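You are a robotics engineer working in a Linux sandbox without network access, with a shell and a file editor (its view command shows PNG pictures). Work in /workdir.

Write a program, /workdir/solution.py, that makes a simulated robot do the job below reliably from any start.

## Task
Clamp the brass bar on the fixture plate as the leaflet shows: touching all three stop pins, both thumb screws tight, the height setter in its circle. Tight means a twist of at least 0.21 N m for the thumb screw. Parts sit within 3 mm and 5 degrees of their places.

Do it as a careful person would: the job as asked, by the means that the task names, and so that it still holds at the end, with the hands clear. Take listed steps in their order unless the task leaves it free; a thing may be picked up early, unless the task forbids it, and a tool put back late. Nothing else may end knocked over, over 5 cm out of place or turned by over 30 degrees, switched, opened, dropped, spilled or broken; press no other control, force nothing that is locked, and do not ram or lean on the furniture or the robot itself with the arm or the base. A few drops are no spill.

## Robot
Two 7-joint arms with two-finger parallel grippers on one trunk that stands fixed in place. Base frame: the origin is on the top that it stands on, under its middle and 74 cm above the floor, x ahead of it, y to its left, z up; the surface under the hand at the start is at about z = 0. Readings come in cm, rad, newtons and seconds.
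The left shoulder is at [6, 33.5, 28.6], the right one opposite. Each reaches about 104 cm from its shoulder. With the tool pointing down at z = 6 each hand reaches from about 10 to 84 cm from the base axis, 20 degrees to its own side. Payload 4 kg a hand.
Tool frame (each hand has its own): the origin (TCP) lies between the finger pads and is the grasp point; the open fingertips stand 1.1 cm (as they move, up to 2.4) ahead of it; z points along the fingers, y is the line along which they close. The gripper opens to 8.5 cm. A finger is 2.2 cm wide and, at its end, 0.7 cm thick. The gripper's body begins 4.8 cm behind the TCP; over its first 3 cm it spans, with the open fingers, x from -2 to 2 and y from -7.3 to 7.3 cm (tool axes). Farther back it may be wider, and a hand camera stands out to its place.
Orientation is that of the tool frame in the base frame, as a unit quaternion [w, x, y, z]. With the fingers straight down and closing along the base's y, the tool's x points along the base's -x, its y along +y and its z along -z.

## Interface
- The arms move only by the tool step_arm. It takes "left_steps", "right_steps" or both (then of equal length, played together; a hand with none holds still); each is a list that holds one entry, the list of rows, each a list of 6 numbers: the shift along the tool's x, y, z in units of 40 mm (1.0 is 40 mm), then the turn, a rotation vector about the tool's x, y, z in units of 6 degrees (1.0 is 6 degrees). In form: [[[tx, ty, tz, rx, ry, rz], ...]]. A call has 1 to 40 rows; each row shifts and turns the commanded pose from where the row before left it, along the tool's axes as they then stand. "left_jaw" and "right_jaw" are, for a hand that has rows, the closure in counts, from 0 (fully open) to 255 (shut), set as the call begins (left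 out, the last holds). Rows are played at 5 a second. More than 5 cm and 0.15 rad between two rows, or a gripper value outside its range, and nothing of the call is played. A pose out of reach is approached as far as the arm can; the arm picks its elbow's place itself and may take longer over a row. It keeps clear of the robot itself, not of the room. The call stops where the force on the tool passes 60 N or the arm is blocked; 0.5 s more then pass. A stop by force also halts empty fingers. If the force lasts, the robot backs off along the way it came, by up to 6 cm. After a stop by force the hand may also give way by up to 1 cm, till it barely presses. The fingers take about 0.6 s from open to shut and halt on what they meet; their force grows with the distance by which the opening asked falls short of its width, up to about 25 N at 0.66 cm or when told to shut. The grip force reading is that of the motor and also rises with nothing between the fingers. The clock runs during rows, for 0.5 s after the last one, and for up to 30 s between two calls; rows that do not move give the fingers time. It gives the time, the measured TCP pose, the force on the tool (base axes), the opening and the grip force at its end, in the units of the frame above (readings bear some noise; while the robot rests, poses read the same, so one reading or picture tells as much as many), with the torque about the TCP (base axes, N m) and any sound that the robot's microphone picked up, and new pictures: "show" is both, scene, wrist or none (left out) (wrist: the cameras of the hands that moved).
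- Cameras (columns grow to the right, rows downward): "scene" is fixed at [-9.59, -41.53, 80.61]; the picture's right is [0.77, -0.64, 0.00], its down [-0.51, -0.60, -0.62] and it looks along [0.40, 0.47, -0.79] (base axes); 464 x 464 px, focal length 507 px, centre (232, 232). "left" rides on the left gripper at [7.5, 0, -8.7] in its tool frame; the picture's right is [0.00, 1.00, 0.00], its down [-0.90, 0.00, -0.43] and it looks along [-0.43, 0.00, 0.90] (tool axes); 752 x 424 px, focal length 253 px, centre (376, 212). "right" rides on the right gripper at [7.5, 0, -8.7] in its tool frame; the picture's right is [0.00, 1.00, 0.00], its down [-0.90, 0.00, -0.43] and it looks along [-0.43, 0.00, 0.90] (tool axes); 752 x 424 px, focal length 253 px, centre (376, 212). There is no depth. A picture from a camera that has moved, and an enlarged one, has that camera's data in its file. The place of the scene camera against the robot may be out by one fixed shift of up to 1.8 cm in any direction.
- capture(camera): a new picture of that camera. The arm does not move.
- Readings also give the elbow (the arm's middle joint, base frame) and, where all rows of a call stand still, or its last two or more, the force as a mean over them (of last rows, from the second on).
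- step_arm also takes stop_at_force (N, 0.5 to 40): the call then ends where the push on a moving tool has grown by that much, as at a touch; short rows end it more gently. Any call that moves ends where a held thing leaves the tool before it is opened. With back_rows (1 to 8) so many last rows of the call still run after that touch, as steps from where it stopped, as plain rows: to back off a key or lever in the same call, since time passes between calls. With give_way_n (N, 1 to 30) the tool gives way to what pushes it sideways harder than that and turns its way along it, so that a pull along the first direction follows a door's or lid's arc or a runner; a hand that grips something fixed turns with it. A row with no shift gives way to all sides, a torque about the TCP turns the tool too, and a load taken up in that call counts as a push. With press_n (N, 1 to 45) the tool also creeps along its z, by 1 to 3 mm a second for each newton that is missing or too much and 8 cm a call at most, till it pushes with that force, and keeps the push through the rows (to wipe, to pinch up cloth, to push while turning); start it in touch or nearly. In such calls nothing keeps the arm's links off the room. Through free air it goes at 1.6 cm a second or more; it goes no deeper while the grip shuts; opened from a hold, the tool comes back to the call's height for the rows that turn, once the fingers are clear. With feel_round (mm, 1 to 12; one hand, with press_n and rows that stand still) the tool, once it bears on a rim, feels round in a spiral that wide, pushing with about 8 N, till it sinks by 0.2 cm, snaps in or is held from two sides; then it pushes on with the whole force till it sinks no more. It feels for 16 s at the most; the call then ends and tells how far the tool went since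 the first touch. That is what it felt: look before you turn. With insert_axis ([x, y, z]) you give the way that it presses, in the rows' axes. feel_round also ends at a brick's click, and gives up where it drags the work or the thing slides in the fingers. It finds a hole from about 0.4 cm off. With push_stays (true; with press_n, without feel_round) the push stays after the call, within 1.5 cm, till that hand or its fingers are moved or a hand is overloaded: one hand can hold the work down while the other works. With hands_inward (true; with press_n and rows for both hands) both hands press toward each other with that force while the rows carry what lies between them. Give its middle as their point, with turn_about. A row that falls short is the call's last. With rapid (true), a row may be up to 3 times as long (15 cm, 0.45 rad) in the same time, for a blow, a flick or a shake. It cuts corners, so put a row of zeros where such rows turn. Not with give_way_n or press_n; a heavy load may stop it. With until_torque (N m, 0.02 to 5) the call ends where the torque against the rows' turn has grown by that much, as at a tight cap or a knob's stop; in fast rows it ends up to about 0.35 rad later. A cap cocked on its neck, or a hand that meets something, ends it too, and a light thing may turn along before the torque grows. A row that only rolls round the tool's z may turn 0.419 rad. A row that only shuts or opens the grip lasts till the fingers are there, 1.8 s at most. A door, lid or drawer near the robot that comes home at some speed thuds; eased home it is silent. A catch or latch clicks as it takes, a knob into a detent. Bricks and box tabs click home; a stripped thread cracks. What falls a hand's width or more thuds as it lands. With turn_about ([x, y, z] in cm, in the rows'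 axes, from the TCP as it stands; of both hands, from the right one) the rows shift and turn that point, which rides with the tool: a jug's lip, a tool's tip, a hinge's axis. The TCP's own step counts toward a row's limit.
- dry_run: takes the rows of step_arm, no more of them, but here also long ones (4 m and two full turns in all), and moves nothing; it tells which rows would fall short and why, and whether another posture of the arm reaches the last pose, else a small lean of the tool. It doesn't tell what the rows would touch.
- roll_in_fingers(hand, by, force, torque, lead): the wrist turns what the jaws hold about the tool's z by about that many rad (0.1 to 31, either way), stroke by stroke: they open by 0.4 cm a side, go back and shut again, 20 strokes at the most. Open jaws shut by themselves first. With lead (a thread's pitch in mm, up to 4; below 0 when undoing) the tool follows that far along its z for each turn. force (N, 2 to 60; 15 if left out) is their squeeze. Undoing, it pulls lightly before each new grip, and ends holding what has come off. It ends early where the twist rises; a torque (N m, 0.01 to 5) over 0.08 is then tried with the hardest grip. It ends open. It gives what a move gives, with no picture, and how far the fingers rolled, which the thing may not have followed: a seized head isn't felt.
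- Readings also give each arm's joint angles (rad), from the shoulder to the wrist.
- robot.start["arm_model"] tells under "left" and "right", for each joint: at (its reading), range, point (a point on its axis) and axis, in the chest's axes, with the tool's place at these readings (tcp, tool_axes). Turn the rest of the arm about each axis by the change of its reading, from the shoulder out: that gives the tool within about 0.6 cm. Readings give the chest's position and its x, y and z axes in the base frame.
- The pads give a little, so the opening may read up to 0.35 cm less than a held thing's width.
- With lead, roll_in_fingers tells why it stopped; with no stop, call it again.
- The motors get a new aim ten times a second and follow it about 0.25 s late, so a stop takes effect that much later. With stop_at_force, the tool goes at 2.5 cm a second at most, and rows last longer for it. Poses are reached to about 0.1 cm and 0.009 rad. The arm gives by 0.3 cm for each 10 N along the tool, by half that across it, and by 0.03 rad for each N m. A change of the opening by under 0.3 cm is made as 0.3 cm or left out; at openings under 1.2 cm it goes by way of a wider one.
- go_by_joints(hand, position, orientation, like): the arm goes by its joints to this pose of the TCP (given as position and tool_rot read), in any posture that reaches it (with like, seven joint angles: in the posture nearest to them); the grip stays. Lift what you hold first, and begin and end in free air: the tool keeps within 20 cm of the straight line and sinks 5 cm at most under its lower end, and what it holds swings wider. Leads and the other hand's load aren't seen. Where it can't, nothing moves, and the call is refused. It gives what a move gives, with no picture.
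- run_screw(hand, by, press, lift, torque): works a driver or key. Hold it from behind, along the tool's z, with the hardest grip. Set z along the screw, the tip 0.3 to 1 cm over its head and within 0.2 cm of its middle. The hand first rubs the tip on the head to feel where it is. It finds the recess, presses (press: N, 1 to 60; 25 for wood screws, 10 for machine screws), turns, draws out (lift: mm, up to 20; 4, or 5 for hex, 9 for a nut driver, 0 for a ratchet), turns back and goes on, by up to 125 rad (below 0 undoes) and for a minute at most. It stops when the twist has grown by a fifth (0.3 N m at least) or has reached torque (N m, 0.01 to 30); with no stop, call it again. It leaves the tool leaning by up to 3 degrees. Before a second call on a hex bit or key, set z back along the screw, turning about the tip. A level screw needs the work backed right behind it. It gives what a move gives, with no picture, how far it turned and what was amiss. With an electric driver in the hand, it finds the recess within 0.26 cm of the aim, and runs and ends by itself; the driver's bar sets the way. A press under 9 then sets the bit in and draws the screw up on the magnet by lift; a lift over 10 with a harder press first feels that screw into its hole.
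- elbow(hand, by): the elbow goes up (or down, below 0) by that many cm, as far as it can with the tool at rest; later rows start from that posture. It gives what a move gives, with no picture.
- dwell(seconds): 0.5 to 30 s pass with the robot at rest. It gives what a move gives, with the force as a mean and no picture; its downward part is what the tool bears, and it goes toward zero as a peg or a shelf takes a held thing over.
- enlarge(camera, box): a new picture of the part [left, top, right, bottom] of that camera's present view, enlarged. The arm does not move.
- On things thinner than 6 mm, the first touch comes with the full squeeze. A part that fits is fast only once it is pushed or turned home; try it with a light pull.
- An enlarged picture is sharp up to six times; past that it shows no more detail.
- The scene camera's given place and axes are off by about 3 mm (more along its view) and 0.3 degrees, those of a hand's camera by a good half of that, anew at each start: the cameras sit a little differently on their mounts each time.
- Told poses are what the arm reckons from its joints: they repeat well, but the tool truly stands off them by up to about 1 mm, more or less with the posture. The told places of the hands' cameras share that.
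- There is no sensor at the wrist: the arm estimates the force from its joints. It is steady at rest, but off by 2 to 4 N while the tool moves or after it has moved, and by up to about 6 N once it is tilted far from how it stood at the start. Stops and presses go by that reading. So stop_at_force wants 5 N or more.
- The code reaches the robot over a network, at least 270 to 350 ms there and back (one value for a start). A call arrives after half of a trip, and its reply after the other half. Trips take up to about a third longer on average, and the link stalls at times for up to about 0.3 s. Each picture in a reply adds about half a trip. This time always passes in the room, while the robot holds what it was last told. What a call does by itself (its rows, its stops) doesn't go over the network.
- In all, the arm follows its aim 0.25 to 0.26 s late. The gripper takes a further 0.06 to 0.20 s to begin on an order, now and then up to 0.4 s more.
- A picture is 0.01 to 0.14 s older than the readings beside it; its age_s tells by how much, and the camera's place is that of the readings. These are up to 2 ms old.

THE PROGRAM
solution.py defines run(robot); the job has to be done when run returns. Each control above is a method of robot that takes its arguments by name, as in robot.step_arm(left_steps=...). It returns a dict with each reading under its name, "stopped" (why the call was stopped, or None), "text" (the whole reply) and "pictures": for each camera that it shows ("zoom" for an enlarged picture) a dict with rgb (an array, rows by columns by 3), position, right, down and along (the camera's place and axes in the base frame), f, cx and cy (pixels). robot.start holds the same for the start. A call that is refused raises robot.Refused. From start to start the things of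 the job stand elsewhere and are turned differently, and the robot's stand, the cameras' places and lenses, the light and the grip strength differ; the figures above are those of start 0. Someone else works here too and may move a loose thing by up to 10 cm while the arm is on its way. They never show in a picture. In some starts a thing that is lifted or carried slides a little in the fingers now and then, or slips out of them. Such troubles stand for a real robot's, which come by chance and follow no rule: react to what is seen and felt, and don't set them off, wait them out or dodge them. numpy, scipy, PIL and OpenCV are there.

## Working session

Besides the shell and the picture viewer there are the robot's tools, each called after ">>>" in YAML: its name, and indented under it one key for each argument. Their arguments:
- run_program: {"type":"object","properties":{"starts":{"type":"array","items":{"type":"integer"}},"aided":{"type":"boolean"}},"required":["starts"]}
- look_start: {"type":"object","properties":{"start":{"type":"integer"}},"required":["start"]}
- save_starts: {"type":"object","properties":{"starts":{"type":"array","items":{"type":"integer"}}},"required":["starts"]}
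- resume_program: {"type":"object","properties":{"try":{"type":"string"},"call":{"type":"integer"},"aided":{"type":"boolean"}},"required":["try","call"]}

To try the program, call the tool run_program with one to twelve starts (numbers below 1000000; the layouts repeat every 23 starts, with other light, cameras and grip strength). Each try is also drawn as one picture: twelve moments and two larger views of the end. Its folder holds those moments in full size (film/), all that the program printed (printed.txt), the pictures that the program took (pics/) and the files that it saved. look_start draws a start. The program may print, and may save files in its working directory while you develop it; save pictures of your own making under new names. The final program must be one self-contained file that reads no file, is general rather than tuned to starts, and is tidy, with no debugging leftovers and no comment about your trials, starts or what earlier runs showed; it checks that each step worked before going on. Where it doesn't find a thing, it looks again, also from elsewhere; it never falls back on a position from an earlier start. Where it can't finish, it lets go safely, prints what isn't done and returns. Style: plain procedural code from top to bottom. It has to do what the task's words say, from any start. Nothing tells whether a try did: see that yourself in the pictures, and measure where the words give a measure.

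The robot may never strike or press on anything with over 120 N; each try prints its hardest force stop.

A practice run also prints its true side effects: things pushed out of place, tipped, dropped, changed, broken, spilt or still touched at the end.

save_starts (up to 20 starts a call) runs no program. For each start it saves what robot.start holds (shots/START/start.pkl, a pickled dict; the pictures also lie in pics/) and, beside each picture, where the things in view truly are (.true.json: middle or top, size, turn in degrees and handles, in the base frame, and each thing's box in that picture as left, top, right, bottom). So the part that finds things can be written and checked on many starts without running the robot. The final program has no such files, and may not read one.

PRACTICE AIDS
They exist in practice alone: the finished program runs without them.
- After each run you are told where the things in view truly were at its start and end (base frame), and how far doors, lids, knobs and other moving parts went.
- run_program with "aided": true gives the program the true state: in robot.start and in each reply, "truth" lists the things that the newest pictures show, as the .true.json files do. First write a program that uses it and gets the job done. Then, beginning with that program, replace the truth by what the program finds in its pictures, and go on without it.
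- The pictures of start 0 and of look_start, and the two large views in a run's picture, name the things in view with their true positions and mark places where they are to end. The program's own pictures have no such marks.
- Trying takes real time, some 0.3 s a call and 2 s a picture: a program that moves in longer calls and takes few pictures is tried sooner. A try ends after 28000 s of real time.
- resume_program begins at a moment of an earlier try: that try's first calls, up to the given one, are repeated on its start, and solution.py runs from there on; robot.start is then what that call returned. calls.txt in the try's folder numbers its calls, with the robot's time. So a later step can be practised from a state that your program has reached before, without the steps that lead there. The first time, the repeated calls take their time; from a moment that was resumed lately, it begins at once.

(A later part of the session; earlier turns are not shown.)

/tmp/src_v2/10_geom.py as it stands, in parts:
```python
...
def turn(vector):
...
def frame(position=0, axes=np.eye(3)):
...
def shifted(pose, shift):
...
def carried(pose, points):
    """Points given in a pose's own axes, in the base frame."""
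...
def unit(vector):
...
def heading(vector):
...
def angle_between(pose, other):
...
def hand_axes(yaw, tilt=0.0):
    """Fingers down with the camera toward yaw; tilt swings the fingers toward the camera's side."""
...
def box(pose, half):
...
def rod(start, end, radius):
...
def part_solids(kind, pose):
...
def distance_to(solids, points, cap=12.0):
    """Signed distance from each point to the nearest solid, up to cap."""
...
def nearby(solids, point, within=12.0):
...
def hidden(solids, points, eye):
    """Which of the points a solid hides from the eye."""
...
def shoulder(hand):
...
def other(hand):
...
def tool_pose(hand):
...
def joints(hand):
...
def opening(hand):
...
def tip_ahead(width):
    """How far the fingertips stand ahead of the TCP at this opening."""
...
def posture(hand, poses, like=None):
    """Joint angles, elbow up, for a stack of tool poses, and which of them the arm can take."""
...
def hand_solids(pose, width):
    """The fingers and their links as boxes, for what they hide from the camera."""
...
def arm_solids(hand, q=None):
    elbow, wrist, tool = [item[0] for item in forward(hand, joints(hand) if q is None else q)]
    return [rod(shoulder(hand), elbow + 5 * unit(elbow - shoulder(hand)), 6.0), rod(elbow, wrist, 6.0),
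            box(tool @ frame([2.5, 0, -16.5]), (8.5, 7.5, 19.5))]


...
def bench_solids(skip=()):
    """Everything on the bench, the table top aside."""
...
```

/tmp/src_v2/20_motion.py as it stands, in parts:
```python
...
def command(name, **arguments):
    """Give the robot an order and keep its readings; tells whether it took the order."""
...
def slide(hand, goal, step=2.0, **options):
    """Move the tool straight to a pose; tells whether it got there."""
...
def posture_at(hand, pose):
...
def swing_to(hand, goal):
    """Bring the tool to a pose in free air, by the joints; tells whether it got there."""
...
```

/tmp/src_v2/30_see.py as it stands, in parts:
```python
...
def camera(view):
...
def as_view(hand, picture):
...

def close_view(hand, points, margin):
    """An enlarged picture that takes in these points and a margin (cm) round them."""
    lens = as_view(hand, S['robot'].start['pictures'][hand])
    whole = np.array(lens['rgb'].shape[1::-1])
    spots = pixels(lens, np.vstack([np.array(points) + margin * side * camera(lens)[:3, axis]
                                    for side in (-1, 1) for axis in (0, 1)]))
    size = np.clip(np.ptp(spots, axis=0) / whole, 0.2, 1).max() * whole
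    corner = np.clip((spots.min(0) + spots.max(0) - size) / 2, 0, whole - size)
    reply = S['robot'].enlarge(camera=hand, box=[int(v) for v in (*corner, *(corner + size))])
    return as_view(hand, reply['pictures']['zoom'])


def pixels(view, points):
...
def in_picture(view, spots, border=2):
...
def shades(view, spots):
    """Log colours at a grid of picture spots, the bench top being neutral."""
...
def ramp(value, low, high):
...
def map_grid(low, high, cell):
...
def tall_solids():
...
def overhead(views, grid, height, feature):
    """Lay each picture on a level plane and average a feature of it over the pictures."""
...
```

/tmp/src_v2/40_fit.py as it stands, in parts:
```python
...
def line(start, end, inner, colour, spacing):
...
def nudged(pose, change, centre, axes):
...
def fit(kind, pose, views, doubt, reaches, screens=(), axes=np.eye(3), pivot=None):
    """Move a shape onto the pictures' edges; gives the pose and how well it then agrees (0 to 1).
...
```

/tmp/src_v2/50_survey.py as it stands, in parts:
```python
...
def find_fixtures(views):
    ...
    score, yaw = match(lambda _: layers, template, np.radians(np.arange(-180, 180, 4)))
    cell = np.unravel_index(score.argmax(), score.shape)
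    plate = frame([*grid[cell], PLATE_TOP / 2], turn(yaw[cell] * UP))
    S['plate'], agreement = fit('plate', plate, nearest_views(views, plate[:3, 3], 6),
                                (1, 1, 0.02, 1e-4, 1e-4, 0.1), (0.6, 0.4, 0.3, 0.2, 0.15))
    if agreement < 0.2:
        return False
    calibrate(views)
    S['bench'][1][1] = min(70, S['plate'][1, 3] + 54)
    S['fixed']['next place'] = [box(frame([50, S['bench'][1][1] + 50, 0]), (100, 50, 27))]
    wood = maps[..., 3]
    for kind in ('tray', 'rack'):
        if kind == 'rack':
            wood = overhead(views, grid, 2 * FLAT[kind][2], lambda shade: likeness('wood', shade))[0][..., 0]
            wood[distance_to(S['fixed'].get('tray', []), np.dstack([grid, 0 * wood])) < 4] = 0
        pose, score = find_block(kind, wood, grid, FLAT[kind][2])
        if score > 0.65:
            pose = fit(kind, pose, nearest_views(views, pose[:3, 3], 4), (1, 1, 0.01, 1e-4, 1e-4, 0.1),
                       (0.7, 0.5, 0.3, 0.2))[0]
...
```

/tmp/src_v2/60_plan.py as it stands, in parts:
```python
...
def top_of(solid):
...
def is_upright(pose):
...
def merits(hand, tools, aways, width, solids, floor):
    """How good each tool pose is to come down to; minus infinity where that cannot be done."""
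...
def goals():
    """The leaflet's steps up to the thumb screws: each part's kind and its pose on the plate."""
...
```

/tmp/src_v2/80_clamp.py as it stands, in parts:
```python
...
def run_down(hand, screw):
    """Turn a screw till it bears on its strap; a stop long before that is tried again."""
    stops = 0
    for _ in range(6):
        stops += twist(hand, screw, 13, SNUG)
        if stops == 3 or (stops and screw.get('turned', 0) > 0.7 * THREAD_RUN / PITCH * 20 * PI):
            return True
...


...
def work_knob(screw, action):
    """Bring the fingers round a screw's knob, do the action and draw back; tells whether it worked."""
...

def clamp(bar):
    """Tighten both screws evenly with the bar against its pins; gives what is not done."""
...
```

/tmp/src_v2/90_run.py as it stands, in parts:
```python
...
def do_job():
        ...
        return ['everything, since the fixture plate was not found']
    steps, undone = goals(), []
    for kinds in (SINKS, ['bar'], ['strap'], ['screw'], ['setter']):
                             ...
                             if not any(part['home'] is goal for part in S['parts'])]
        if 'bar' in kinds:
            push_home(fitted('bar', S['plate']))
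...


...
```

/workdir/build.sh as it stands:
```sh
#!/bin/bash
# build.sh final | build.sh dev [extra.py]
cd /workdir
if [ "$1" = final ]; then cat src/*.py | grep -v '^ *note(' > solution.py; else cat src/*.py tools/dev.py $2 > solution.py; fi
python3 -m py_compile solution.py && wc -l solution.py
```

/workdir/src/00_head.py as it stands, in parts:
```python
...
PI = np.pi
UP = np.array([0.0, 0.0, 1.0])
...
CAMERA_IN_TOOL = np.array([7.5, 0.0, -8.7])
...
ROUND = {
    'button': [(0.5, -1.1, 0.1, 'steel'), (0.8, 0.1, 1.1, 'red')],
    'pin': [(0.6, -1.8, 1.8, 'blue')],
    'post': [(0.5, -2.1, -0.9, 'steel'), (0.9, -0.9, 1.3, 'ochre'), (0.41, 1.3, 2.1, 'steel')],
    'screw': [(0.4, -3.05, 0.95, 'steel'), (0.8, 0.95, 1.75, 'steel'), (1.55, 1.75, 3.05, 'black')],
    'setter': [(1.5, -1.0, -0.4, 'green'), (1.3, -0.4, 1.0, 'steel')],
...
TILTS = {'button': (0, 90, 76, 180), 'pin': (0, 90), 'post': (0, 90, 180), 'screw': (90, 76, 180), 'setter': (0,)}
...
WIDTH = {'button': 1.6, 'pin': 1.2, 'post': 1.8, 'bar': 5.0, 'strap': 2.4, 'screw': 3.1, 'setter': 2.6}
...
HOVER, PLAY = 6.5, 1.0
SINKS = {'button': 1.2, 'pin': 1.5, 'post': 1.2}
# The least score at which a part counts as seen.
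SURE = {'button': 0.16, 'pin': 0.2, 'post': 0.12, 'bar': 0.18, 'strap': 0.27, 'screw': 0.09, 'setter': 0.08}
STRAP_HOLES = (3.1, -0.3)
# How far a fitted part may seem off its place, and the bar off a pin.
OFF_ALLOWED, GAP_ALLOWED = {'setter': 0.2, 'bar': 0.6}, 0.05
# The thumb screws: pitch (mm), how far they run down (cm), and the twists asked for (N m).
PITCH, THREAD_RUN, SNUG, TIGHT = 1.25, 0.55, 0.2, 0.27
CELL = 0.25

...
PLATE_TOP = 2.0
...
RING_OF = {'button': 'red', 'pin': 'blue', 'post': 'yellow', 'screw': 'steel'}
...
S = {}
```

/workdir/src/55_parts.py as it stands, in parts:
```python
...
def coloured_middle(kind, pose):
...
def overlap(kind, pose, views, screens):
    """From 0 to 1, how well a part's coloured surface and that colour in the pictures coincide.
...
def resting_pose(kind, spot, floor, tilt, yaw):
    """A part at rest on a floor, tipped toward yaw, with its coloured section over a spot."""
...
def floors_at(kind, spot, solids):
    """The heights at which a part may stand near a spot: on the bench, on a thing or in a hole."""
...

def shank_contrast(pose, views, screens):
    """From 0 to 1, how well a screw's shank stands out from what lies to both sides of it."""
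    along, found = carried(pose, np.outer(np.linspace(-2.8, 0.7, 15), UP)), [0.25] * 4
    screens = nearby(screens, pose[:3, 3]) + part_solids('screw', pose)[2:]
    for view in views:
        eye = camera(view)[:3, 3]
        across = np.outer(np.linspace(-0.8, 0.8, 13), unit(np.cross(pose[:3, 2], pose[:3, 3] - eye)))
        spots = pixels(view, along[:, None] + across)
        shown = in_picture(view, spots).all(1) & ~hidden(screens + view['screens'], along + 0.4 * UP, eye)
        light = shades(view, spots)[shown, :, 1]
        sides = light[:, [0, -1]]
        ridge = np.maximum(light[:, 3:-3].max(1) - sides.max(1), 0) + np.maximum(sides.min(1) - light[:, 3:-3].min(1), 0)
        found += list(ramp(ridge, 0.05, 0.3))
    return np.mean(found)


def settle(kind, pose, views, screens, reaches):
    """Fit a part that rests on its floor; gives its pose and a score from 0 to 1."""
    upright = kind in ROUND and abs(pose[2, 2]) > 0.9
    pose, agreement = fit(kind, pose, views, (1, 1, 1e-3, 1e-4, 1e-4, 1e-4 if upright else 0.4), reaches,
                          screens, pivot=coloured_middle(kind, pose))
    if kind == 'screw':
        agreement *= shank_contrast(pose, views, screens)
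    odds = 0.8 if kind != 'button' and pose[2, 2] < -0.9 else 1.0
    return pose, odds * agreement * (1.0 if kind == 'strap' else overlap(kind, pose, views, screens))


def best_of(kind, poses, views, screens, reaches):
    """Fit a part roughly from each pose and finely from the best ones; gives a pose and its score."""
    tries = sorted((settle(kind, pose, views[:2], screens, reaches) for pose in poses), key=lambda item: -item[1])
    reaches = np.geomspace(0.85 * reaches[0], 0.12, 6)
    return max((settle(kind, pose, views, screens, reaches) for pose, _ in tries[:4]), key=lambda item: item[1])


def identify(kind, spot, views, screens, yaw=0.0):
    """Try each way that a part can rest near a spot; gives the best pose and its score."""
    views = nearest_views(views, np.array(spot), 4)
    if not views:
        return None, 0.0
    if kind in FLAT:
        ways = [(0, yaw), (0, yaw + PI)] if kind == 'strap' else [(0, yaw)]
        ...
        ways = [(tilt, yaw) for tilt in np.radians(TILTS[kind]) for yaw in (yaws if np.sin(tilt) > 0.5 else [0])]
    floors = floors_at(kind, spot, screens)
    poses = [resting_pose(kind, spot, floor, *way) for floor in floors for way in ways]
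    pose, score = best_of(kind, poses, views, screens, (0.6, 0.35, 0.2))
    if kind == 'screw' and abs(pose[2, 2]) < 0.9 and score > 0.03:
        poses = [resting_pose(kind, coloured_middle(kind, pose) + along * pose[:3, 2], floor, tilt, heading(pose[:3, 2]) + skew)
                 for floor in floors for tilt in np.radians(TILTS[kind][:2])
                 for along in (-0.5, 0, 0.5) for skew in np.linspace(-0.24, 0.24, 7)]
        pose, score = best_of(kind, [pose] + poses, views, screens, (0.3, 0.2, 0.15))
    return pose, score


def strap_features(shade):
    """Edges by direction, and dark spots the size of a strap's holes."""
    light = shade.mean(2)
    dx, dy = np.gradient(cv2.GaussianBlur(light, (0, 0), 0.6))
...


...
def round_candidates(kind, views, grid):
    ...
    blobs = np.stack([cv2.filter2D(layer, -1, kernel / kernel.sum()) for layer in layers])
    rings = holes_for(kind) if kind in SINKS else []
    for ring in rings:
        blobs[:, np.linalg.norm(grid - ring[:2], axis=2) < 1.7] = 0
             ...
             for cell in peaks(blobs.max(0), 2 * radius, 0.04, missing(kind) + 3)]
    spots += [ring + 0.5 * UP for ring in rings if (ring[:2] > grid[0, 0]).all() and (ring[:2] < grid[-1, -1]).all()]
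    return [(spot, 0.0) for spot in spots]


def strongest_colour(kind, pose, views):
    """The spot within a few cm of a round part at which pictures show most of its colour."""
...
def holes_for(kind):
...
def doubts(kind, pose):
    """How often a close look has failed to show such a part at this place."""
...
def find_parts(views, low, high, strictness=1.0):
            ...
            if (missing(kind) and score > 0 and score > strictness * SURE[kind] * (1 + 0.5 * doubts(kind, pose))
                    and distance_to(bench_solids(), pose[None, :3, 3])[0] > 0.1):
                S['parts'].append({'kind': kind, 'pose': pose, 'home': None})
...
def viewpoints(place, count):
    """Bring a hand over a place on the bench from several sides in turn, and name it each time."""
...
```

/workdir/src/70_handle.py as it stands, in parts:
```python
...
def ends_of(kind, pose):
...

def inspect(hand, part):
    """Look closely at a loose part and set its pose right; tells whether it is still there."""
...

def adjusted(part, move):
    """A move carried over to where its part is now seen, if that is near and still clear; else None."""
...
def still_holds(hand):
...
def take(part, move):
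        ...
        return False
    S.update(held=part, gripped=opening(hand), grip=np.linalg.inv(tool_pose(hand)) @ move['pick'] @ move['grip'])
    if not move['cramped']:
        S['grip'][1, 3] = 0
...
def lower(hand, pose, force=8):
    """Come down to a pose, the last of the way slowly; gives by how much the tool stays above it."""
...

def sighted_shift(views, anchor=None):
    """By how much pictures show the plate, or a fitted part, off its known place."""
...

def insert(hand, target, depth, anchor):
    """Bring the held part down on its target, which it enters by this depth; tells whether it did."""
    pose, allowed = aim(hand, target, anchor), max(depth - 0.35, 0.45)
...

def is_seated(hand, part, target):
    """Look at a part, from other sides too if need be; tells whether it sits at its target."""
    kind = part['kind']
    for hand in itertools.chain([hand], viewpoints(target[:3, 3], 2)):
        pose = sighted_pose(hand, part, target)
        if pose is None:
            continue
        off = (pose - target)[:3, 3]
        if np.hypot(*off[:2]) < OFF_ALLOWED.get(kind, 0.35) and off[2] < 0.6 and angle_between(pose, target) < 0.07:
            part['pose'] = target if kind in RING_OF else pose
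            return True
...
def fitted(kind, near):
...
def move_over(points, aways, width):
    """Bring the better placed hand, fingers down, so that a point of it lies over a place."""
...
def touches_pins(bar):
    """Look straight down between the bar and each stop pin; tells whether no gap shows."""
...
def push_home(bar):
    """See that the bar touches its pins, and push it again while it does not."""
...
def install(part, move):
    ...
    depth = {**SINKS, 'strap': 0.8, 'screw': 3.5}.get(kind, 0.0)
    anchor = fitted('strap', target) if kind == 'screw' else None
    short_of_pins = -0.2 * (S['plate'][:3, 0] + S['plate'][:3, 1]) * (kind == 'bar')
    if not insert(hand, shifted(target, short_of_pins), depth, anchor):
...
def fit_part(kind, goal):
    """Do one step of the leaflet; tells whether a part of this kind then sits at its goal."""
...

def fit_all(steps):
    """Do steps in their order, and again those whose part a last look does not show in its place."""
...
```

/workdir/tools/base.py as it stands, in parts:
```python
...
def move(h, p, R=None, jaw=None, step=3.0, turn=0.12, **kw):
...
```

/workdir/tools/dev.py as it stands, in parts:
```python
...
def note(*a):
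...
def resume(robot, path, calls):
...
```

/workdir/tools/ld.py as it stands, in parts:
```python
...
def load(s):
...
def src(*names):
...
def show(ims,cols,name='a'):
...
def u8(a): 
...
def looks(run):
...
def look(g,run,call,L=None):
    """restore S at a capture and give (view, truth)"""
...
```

```bash
cd /workdir; python3 - <<'E'
def sub(p,a,b,n=1):
    s=open(p).read(); assert a in s,(p,a); open(p,'w').write(s.replace(a,b) if n==0 else s.replace(a,b,n))
def between(p,a,b,new):
    s=open(p).read(); i=s.index(a); j=s.index(b,i); open(p,'w').write(s[:i]+new+s[j:])
P='src/55_parts.py'
between(P,"def shank_contrast","def best_of",'''def shank_contrast(pose, views, screens):
    """From 0 to 1, how well a screw's shank stands out from what lies to both sides of it."""
    along, found = carried(pose, np.outer(np.linspace(-2.8, 0.7, 15), UP)), [0.25] * 4
    screens = nearby(screens, pose[:3, 3]) + part_solids('screw', pose)[2:]
    for view in views:
        eye = camera(view)[:3, 3]
        across = np.outer(np.linspace(-0.8, 0.8, 13), unit(np.cross(pose[:3, 2], pose[:3, 3] - eye)))
        spots = pixels(view, along[:, None] + across)
        shown = in_picture(view, spots).all(1) & ~hidden(screens + view['screens'], along + 0.4 * UP, eye)
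        light = shades(view, spots)[shown, :, 1]
        inner, sides = light[:, 3:-3], light[:, [0, -1]]
        ridge = np.maximum(inner.max(1) - sides.max(1), 0) + np.maximum(sides.min(1) - inner.min(1), 0)
        found += list(ramp(ridge, 0.03, 0.25))
    return np.mean(found)


def certainty(kind, pose, agreement, views, screens):
    """From 0 to 1, how surely pictures show a part at a pose where its edges agree this well.

    Colour tells nothing of a strap on the grey bench, nor of a screw that stands over the black plate.
    """
    if kind == 'strap':
        return agreement
    if kind == 'screw' and is_upright(pose):
        return max(agreement - 0.15, 0)
    if kind == 'screw':
        agreement *= shank_contrast(pose, views, screens) if pose[2, 2] > -0.9 else 0.7
    odds = 0.8 if kind != 'button' and pose[2, 2] < -0.9 else 1.0
    return odds * agreement * overlap(kind, pose, views, screens)


def settle(kind, pose, views, screens, reaches):
    """Fit a part that rests on its floor; gives its pose and how sure that is."""
    on_end = kind in ROUND and abs(pose[2, 2]) > 0.9
    pose, agreement = fit(kind, pose, views, (1, 1, 1e-3, 1e-4, 1e-4, 1e-4 if on_end else 0.4), reaches,
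                          screens, pivot=coloured_middle(kind, pose))
    return pose, certainty(kind, pose, agreement, views, screens)


''')
between(P,"    floors = floors_at(kind, spot, screens)","def strap_features",'''    floors = floors_at(kind, spot, screens)
    poses = [resting_pose(kind, spot, floor, *way) for floor in floors for way in ways]
    poses += [goal for name, goal in goals() if name == kind == 'screw' and np.linalg.norm(goal[:2, 3] - spot[:2]) < 1]
    pose, score = best_of(kind, poses, views, screens, (0.6, 0.35, 0.2))
    if kind == 'screw' and abs(pose[2, 2]) < 0.9 and score > 0.02:
        knob, axis = coloured_middle(kind, pose), pose[:3, 2]
        poses = [resting_pose(kind, knob + along * axis, floor, tilt, heading(axis) + skew)
                 for floor in floors for tilt in np.radians(TILTS[kind][:2])
                 for along in (-0.5, 0, 0.5) for skew in np.linspace(-0.24, 0.24, 7)]
        pose, score = best_of(kind, [pose] + poses, views, screens, (0.3, 0.2, 0.15))
    return pose, score


''')
sub(P,"    rings = holes_for(kind) if kind in SINKS else []\n","    rings = holes_for(kind) if kind in RING_OF else []\n")
sub(P,"""    spots += [ring + 0.5 * UP for ring in rings if (ring[:2] > grid[0, 0]).all() and (ring[:2] < grid[-1, -1]).all()]
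""","""    spots += [coloured_middle(kind, goal) for name, goal in goals() if name == kind and name in RING_OF
              and (goal[:2, 3] > grid[0, 0]).all() and (goal[:2, 3] < grid[-1, -1]).all()]
""")
sub(P,"""    rings = holes_for(kind) if kind in RING_OF else []
    for ring in rings:
""","""    for ring in holes_for(kind) if kind in RING_OF else []:
""")
sub(P,"distance_to(bench_solids(), pose[None, :3, 3])[0] > 0.1","distance_to(bench_solids(), coloured_middle(kind, pose)[None])[0] > 0.1")
sub('src/00_head.py',"'screw': 0.09","'screw': 0.05")
sub('src/10_geom.py',"""    return [rod(shoulder(hand), elbow + 5 * unit(elbow - shoulder(hand)), 6.0), rod(elbow, wrist, 6.0),
            box(tool @ frame([2.5, 0, -16.5]), (8.5, 7.5, 19.5))]""","""    return [rod(shoulder(hand), elbow + 5 * unit(elbow - shoulder(hand)), 6.0), rod(elbow, wrist, 6.0),
            box(tool @ frame([2.5, 0, -20.5]), (8.5, 7.5, 15.5))] + hand_solids(tool, opening(hand))""")
sub('src/30_see.py','''def close_view(hand, points, margin):
    """An enlarged picture that takes in these points and a margin (cm) round them."""
    lens = as_view(hand, S['robot'].start['pictures'][hand])
''','''def bare_view(hand):
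    """A hand camera's place and lens, with no new picture."""
    return as_view(hand, S['robot'].start['pictures'][hand])


def close_view(hand, points, margin):
    """An enlarged picture that takes in these points and a margin (cm) round them."""
    lens = bare_view(hand)
''')
H='src/70_handle.py'
between(H,"def inspect(","def adjusted",'''def step_aside(hand):
    """Shift a hand sideways for a second line of sight; tells whether it could."""
    tool = tool_pose(hand)
    ways = np.array([side * 9 * tool[:3, 1] + 3 * UP for side in (1, -1)])
    merit = merits(hand, np.array([tool, tool]), ways, opening(hand), bench_solids(), 0)
    return np.isfinite(merit.max()) and slide(hand, shifted(tool, ways[merit.argmax()]), 1.5, stop_at_force=15)


def inspect(hand, part):
    """Look closely at a loose part and set its pose right; tells whether it is still there.

    Whether a lying screw's tip is up or down shows only from a second place.
    """
    kind, screens = part['kind'], bench_solids([part])
    scope = ends_of(kind, part['pose']), WIDTH[kind] / 2 + 2.5
    views = [close_view(hand, *scope)]
    if kind == 'screw' and step_aside(hand):
        views.append(close_view(hand, *scope))
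        slide(hand, views[0]['tool'], 1.5)
    kept, kept_score = settle(kind, part['pose'], views, screens, (0.6, 0.45, 0.3, 0.2, 0.12, 0.1))
    tries = [(kept, 1.12 * kept_score)]
    tries.append(identify(kind, coloured_middle(kind, kept), views, screens, heading(kept[:3, 0])))
    if kind in ROUND and tries[-1][1] < SURE[kind] + 0.08:
        tries.append(identify(kind, strongest_colour(kind, part['pose'], views), views, screens))
    pose, score = max(tries, key=lambda item: item[1])
    note('inspect', kind, part['pose'], len(views), [(item, round(value, 2)) for item, value in tries])
    if score < SURE[kind] / (1 + 0.5 * min(doubts(kind, part['pose']), 2)):
        return False
    part['pose'] = pose
    return True


''')
between(H,"def sighted_shift(","def is_seated",'''def sighted_shift(views, strap=None):
    """By how much pictures show the plate, or a fitted strap, off its known place.

    A strap may also have swung round its post; that goes into its pose.
    """
    kind, pose = ('plate', S['plate']) if strap is None else ('strap', strap['pose'])
    screens = [solid for solid in bench_solids([strap]) if top_of(solid) > PLATE_TOP + 0.1]
    if S['held']:
        screens += part_solids(S['held']['kind'], tool_pose(S['holder']) @ S['grip'])
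    pivot = [0 if strap is None else STRAP_HOLES[0], 0, 0]
    seen, agreement = fit(kind, pose, views, (0.15, 0.15, 1e-3, 1e-4, 1e-4, 1e-3 if strap is None else 0.04),
                          (0.4, 0.3, 0.2, 0.12, 0.08), screens, pivot=carried(pose, pivot))
    shift = (carried(seen, pivot) - carried(pose, pivot)) * (agreement > 0.15)
    note('shift', kind, shift, round(np.degrees(angle_between(seen, pose)), 1), round(agreement, 2))
    if strap is not None and agreement > 0.25:
        strap['pose'] = shifted(seen, -shift)
    return shift


def watch(hand, points):
    """Bring the other hand to see some points from along this one's closing line; tells whether it does."""
    idle, tool, tools, worth = other(hand), tool_pose(hand), [], []
    for side, skew, rise, distance in itertools.product((0, PI), np.linspace(-0.7, 0.7, 5), (0.45, 0.7), (24, 36)):
        eye = points.mean(0) + turn((heading(tool[:3, 1]) + side + skew) * UP) @ turn([0, -rise, 0]) @ [distance, 0, 0]
        if not hidden(arm_solids(hand) + tall_solids(), points, eye).any():
            axes = [hand_axes(yaw, tilt) for yaw in np.arange(0, 2 * PI, PI / 6) for tilt in (0.4, 0, -0.4, -0.8)]
            tools += [frame(eye - item @ CAMERA_IN_TOOL, item) for item in axes]
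            worth += [6 * np.cos(skew) * np.cos(rise) - 0.06 * distance] * len(axes)
    tools = np.reshape(tools, (-1, 4, 4))
    local = ((points - tools[:, None, :3, 3]) @ tools[:, :3, :3]).reshape(-1, 3)
    lens = dict(bare_view(idle), tool=np.eye(4))
    shown = (in_picture(lens, pixels(lens, local), 50)
             & ~hidden(hand_solids(np.eye(4), opening(idle)), local, CAMERA_IN_TOOL)).reshape(-1, len(points)).all(1)
    if not shown.any():
        return False
    holder = arm_solids(hand) + arm_solids(hand, posture_at(hand, shifted(tool, -HOVER * UP)))
    solids = bench_solids() + [(pose, half + 3, is_round) for pose, half, is_round in holder]
    merit = merits(idle, tools[shown], 0 * UP, opening(idle), solids, 0) + np.array(worth)[shown]
    merit -= 0.2 * np.abs(posture(idle, tools[shown])[0] - joints(idle)).max(1)
    note('watch', idle, tools[shown][merit.argmax()], merit.max())
    return any(swing_to(idle, tools[shown][i]) for i in np.argsort(-merit)[:3] if np.isfinite(merit[i]))


def aim(cameras, target, strap):
    """Look at the held part over its target; gives the tool pose that puts it there.

    A screw is aimed at the hole of its strap; if it is not seen in the fingers, None is given.
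    """
    kind, tool = S['held']['kind'], tool_pose(S['holder'])
    held, axes = tool @ S['grip'], tool[:3, :3]
    views = [close_view(hand, [*ends_of(kind, held), *ends_of(kind, target)], WIDTH[kind] / 2 + 2.2) for hand in cameras]
    shifts = [sighted_shift([view], strap) for view in views[::-1]][::-1]
    views = [dict(view, tool=shifted(view['tool'], shifts[0] - shift)) for view, shift in zip(views, shifts)]
    pivot = carried(tool, (tip_ahead(opening(S['holder'])) - 0.5) * UP)
    doubt = (0.3, 0.1, 0.3, 0.03, 0.1, 0.03) if len(views) > 1 else (0.3, 0.1, 0.015, 0.01, 0.06, 0.01)
    starts = [nudged(held, np.array([0, 0, 0, 0, angle, 0]), pivot, axes)
              for angle in (np.linspace(-0.32, 0.32, 9) if len(views) > 1 else [0])]
    seen, agreement = max((fit(kind, start, views, doubt, (0.4, 0.3, 0.2, 0.15, 0.12, 0.08), axes=axes, pivot=pivot)
                           for start in starts), key=lambda item: item[1])
    note('aim', kind, len(views), ((seen - held)[:3, 3] @ axes), np.degrees(Rotation.from_matrix(seen[:3, :3] @ held[:3, :3].T).as_rotvec() @ axes), round(agreement, 2), seen)
    if agreement > (0.2 if strap is None else 0.28):
        held, S['grip'] = seen, np.linalg.inv(tool) @ seen
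    elif strap is not None:
        return None
    target = shifted(target, shifts[0] + strap_swing(strap))
    if kind in ROUND:
        target[:3, :3] = turn(np.cross(held[:3, 2], UP)) @ held[:3, :3]
    return target @ np.linalg.inv(S['grip'])


def strap_swing(strap):
    """By how much a strap's screw hole stands off the plate's, as the strap has swung round its post."""
    if strap is None:
        return 0 * UP
    return (STRAP_HOLES[1] - STRAP_HOLES[0]) * (strap['pose'] - strap['home'])[:3, 0]


def sink(hand, pose, allowed, may_feel):
    """Lower the held part to a pose, feeling round for its hole if need be; tells whether it got there."""
    if lower(hand, pose, 6) > allowed and may_feel and still_holds(hand):
        command('step_arm', **{hand + '_steps': [[[0.0] * 6] * 3]}, press_n=8, feel_round=3,
                insert_axis=[*map(float, -tool_pose(hand)[2, :3])])
        note('feel', tool_pose(hand)[:3, 3] - pose[:3, 3])
    return tool_pose(hand)[2, 3] - pose[2, 3] < allowed and still_holds(hand)


def has_room(hand, pose):
    """Whether the hand can come down to a pose to which it must first be turned."""
    solids = bench_solids()
    return (angle_between(pose, tool_pose(hand)) < 0.08
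            or np.isfinite(merits(hand, pose[None], HOVER * UP, opening(hand), solids, PLATE_TOP)[0]))


def insert(hand, target, depth, strap):
    """Bring the held part down on its target, which it enters by this depth; tells whether it did.

    A screw is watched from the side too. It goes into its strap first and draws that into line.
    """
    cameras = [hand]
    if strap is not None and watch(hand, target[:3, 3] + np.outer((0.5, 2, 4, 6), UP)):
        cameras.append(other(hand))
    pose = aim(cameras, target, strap)
    for attempt in range(4):
        if pose is None or not has_room(hand, pose):
            break
        above = shifted(pose, (depth + 0.7) * UP)
        if not slide(hand, above, 0.5, stop_at_force=10) and tool_pose(hand)[2, 3] > above[2, 3]:
            slide(hand, shifted(tool_pose(hand), 0.7 * UP))
        pose = aim(cameras, target, strap) if still_holds(hand) else None
        if pose is None or not has_room(hand, pose):
            break
        slide(hand, shifted(pose, (tool_pose(hand) - pose)[2, 3] * UP))
        if strap is None:
            if sink(hand, pose, max(depth - 0.35, 0.45), depth > 0 and attempt > 0):
                return True
        elif sink(hand, shifted(pose, (depth - 1.2) * UP), 0.5, attempt > 1):
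            slide(hand, shifted(tool_pose(hand), -strap_swing(strap)), 0.1)
            if sink(hand, shifted(tool_pose(hand), (pose - tool_pose(hand))[2, 3] * UP), 0.6, False):
                strap['pose'] = strap['home']
                return True
    return False


def sighted_pose(hand, part, target):
    """The pose at which a close look shows a part on or near its target, or None."""
    kind, screens = part['kind'], bench_solids([part])
    view = close_view(hand, ends_of(kind, target), WIDTH[kind] / 2 + 2.5)
    part['pose'] = target
    shift = sighted_shift([view])
    doubt = (0.015, 0.015, 0.5, 1e-4, 1e-4, 1e-4) if kind in SINKS else (0.4, 0.4, 1e-3, 1e-4, 1e-4, 0.05)
    seen, agreement = fit(kind, shifted(target, shift), [view], doubt, (0.5, 0.35, 0.2, 0.12, 0.08), screens)
    score = certainty(kind, seen, agreement, [view], screens)
    note('seated', kind, (seen - target)[:3, 3] - shift, round(np.degrees(angle_between(seen, target)), 1), round(score, 2))
    return shifted(seen, -shift) if score > SURE[kind] else None


''')
sub(H,"    S.update(held=part, gripped=opening(hand), grip=","    S.update(held=part, holder=hand, gripped=opening(hand))\n    S['grip'] = ")
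sub(H,"@ move['pick'] @ move['grip'])\n    if not move['cramped']","@ move['pick'] @ move['grip']\n    if not move['cramped']")
sub(H,"""    anchor = fitted('strap', target) if kind == 'screw' else None
""","""    strap = fitted('strap', target) if kind == 'screw' else None
""")
sub(H,"depth, anchor):\n        avoid","depth, strap):\n        avoid")
sub(H,"""        if np.hypot(*off[:2]) < OFF_ALLOWED.get(kind, 0.35) and off[2] < 0.6 and angle_between(pose, target) < 0.07:
""","""        straight = kind in ROUND or angle_between(pose, target) < 0.07
        if straight and np.hypot(*off[:2]) < OFF_ALLOWED.get(kind, 0.35) and off[2] < 0.6:
""")
sub('src/00_head.py',"{'setter': 0.2, 'bar': 0.6}","{'setter': 0.2, 'bar': 0.6, 'screw': 0.7}")
E
grep -n "aim\b\|'aim'" tools/dev.py | head; ./build.sh dev
```

```text
17:    if a[0] in ('inspect', 'seated', 'aim') and DEV.get('last'):
2005 solution.py
```

```bash
cd /workdir; python3 - <<'E'
def sub(p,a,b,n=1):
    s=open(p).read(); assert a in s,(p,a); open(p,'w').write(s.replace(a,b) if n==0 else s.replace(a,b,n))
def between(p,a,b,new):
    s=open(p).read(); i=s.index(a); j=s.index(b,i) if b else len(s); open(p,'w').write(s[:i]+new+s[j:])
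H='src/70_handle.py'
between(H,"def fit_all(",None,'''def part_at(goal):
    return next((part for part in S['parts'] if np.array_equal(part['home'], goal)), None)


def fit_all(kinds):
    """Do the steps for some kinds of part in their order, and again those that a last look finds undone."""
    steps = [(kind, goal) for kind, goal in goals() if kind in kinds]
    for _ in range(3):
        if not all(part_at(goal) or fit_part(kind, goal) for kind, goal in steps):
            return False
        parts = [part_at(goal) for _, goal in steps]
        hand = move_over((CAMERA_IN_TOOL, S['plate'][:3, 3] + 24 * UP), 0 * UP, 5.0) if len(parts) > 1 else None
        for part in parts if hand else []:
            if not is_seated(hand, part, part['home']):
                part['home'] = None
        if all(part_at(goal) for _, goal in steps):
            return True
    return False
''')
sub(H,"""    for hand in itertools.chain([hand], viewpoints(target[:3, 3], 2)):
        pose = sighted_pose(hand, part, target)
""","""    for hand in itertools.chain([hand], viewpoints(target[:3, 3], 3)):
        pose = sighted_pose(hand, part, target)
""")
C='src/80_clamp.py'
between(C,"def clamp(",None,'''def refit(screw):
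    """Set a screw in afresh that turns without taking its thread; tells whether both screws then sit."""
    screw.update(home=None, turned=0)
    return fit_all(['screw'])


def clamp(bar):
    """Tighten both screws evenly with the bar against its pins; gives what is not done."""
    S['avoided'], touching = [], True
    for _ in range(4):
        screws = [part for part in S['parts'] if part['kind'] == 'screw']
        for screw in screws if not touching else []:
            work_knob(screw, loosen)
        push_home(bar)
        snug = [work_knob(screw, run_down) for screw in screws]
        tight = [all(snug) and work_knob(screw, tighten) for screw in screws]
        touching = touches_pins(bar)
        idle = [screw for screw, seated in zip(screws, snug) if not seated and screw.get('turned', 0) > 2 * FULL_RUN]
        if (touching and all(tight)) or (idle and not refit(idle[0])):
            break
    faults = {'the thumb screws are not both tight': not all(tight), 'the bar is not against all pins': not touching}
    return [fault for fault, found in faults.items() if found]
''')
sub(C,"0.7 * THREAD_RUN / PITCH * 20 * PI","0.7 * FULL_RUN")
sub('src/00_head.py',"""# The thumb screws: pitch (mm), how far they run down (cm), and the twists asked for (N m).
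PITCH, THREAD_RUN, SNUG, TIGHT = 1.25, 0.55, 0.2, 0.27
""","""# The thumb screws: pitch (mm), how far they run down (cm and rad), and the twists asked for (N m).
PITCH, THREAD_RUN, SNUG, TIGHT = 1.25, 0.55, 0.2, 0.27
FULL_RUN = THREAD_RUN * 10 / PITCH * 2 * PI
""")
R='src/90_run.py'
between(R,"    steps, undone = goals(), []","        if 'bar' in kinds",'''    undone = []
    for kinds in (SINKS, ['bar'], ['strap'], ['screw'], ['setter']):
        if not fit_all(kinds):
            unfitted = [kind for kind, goal in goals() if not part_at(goal)]
            return undone + [f'{unfitted.count(kind)} x {kind} not fitted' for kind in dict.fromkeys(unfitted)]
''')
E
./build.sh dev; python3 tools/pics.py 025_start69 $(python3 -c "
import sys; sys.path.insert(0,'tools')
from ld import *
L=looks('025_start69'); print(*[c for c in sorted(L) if 83<c<114 and L[c][1]=='left'][3:7])") >/dev/null; python3 - <<'E'
import sys; sys.path.insert(0,'/workdir/tools')
from ld import *
g=src(); g['note']=lambda *a:None; globals().update(g)
L=looks('025_start69'); V=[look(g,'025_start69',c,L)[0] for c in sorted(L) if 83<c<114]
grid=map_grid((-25,20),(85,100),.125); S['fixed']={}
m,c=overhead(V,grid,0,lambda s:np.exp(s)*.5)
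show([u8(m)],1); print(S['plate'][:3,3],S['bench'])
T={}
for c in L:
    for t in L[c][4] or []: T[t['name'],tuple(t['centre'])]=t
print([(k[0],k[1]) for k in T if k[1][1]>40])
E
```

```text
2014 solution.py
[26.00403943  3.82512707  0.99135696] (array([-10.  , -57.75]), array([68.5       , 57.82512707]))
[('speed knob', (34.5, 63.5, 0.9)), ('cover', (24.0, 66.5, 0.8)), ('rest button', (44.9, 59.0, 1.1))]
```

View /workdir/view/a.png

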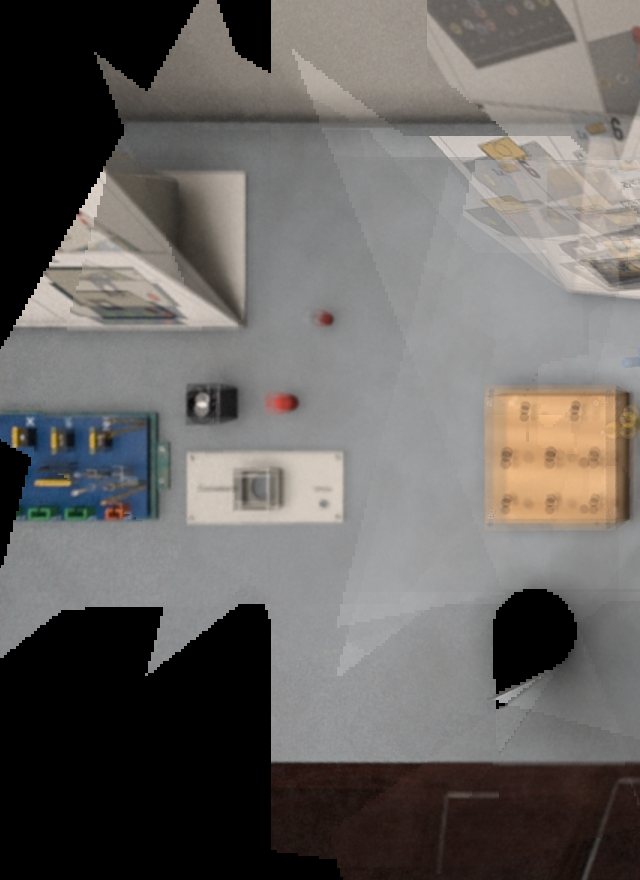

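```bash
cd /workdir; python3 - <<'E'
def sub(p,a,b,n=1):
    s=open(p).read(); assert a in s,(p,a); open(p,'w').write(s.replace(a,b) if n==0 else s.replace(a,b,n))
sub('src/50_survey.py',"""    S['bench'][1][1] = min(70, S['plate'][1, 3] + 54)
    S['fixed']['next place'] = [box(frame([50, S['bench'][1][1] + 50, 0]), (100, 50, 27))]
""","""    S['bench'][1][1] = min(70, S['plate'][1, 3] + 57)
    S['fixed']['next place'] = [box(frame([50, S['bench'][1][1] + 50 + beyond, 0]), (100, 50, height))
                                for beyond, height in ((0, 5), (5, 27))]
""")
E
cat > /tmp/res.py <<'E'
def dev_main(robot):
    import glob
    for f in glob.glob('/workdir/runs/*/S_*.pkl'):
        s = pickle.load(open(f, 'rb'))
        if abs(s['now']['time_s'] - robot.start['time_s']) < 5 and np.abs(np.array(s['now']['left_position']) - robot.start['left_position']).max() < .1 and np.abs(np.array(s['now']['right_position']) - robot.start['right_position']).max() < .1:
            print(f); resume(robot, f, int(f.split('_')[-1][:-4])); break
    S['now'] = robot.r.start
    undone = []
    for kinds in KINDS:
        if not fit_all(kinds): print('failed', kinds); break
        if 'bar' in kinds: push_home(fitted('bar', S['plate']))
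        if 'screw' in kinds and CLAMP: print(clamp(fitted('bar', S['plate'])))
E
(cat /tmp/res.py; echo "KINDS=[['screw']]; CLAMP=False") > /tmp/r1.py; ./build.sh dev /tmp/r1.py; for s in 38 43 39 44 42 40; do grep -m1 "step screw" runs/025_start$s/log.txt; tail -n 1 runs/025_start$s/calls.txt | cut -c1-80; done; sed -n 344,350p runs/025_start38/calls.txt | cut -c1-100
```

```text
2028 solution.py
 346  713.2 step screw
546 1322.0 s go_by_joints
 415  971.1 step screw
578 1474.2 s go_by_joints
 307  646.9 step screw
476 1114.9 s go_by_joints
 385  866.8 step screw
567 1418.0 s go_by_joints
 332  731.8 step screw
553 1555.4 s go_by_joints
 307  673.9 step screw
476 1344.7 s go_by_joints
344 747.1 s go_by_joints
345 749.2 s go_by_joints
346 754.9 s go_by_joints
347 755.2 s enlarge
348 757.4 s step_arm
349 757.7 s enlarge
350 758.9 s step_arm
```

```bash
cd /workdir; cat > tools/at.sh <<'E'
#!/bin/bash
# at.sh RUN PATTERN [N] : call number in calls.txt at the N-th log line with PATTERN
t=$(grep "$2" /workdir/runs/$1/log.txt | sed -n ${3:-1}p | awk '{print $2}')
awk -v t=$t -v r=$1 '$2<=t+0.05 {c=$1} END {print r, c, t}' /workdir/runs/$1/calls.txt
E
chmod +x tools/at.sh; for s in 38 43 39 44 42 40 45 52; do tools/at.sh 025_start$s "step screw"; done
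```

```text
025_start38 329 713.2
025_start43 413 971.1
025_start39 305 646.9
025_start44 381 866.8
025_start42 330 731.8
025_start40 305 673.9
025_start45 293 615.9
025_start52 337 775.0
```

>>> resume_program:
  try: "025_start43"
  call: 413
  aided: true

```text
start 43: the program ran to its end; ended at 1342 s after 154 calls; force stops 0; side effects: none; picture: runs/026_start43/film.png
truly, at the start (base frame, cm): rest button middle [11.8, 19.7, 1.1], turned 26.0 degrees; stop pin middle [19.0, 41.4, 1.8], turned 89.0 degrees; rest button middle [20.8, 20.5, 0.8], turned -86.0 degrees; stop pin middle [24.1, 25.5, 1.8], turned -138.0 degrees; rest button middle [44.6, 11.6, 1.1], turned 120.0 degrees; stop pin middle [29.6, 42.4, 1.8], turned -99.0 degrees; brass bar middle [22.6, -11.6, 0.6], turned -88.0 degrees; heel post middle [43.5, 16.6, 2.1], turned -55.0 degrees; clamp strap middle [44.4, -7.6, 0.6], turned -77.0 degrees; heel post middle [46.9, 40.2, 2.1], turned -168.0 degrees; clamp strap middle [53.5, -19.4, 0.6], turned -169.0 degrees; height setter middle [19.5, -24.5, 1.0], turned 61.0 degrees; thumb screw middle [49.8, -29.0, 1.6], turned 115.0 degrees; thumb screw middle [14.1, 6.7, 1.6], turned 36.0 degrees; clamping leaflet middle [61.8, 5.6, 13.3], turned -88.0 degrees
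truly, at the end (base frame, cm): stop pin middle [34.2, 6.0, 2.3], turned 180.0 degrees; stop pin middle [34.2, 12.0, 2.3], turned -168.0 degrees; rest button middle [32.3, 12.2, 1.9], turned 104.0 degrees; stop pin middle [29.5, 14.6, 2.3], turned 173.0 degrees; brass bar middle [31.1, 9.1, 3.6], turned -90.0 degrees; heel post middle [31.0, 20.0, 2.9], turned -70.0 degrees; clamp strap middle [31.0, 1.1, 4.8], turned -91.0 degrees; heel post middle [31.0, -2.0, 2.9], turned 122.0 degrees; clamp strap middle [30.9, 16.9, 4.8], turned 90.0 degrees; height setter middle [19.5, -24.5, 1.0], turned 61.0 degrees; thumb screw middle [31.0, 1.4, 5.0], turned -115.0 degrees; thumb screw middle [31.0, 16.6, 5.0], turned 83.0 degrees; clamping leaflet middle [61.8, 5.6, 13.3], turned -88.0 degrees; speed knob middle [39.5, 68.5, 0.9], turned -90.0 degrees; cover middle [29.0, 71.5, 0.8], turned -90.0 degrees; fan middle [39.5, 77.0, 1.4], turned -90.0 degrees
/workdir/runs/025_start43/S_415.pkl
```

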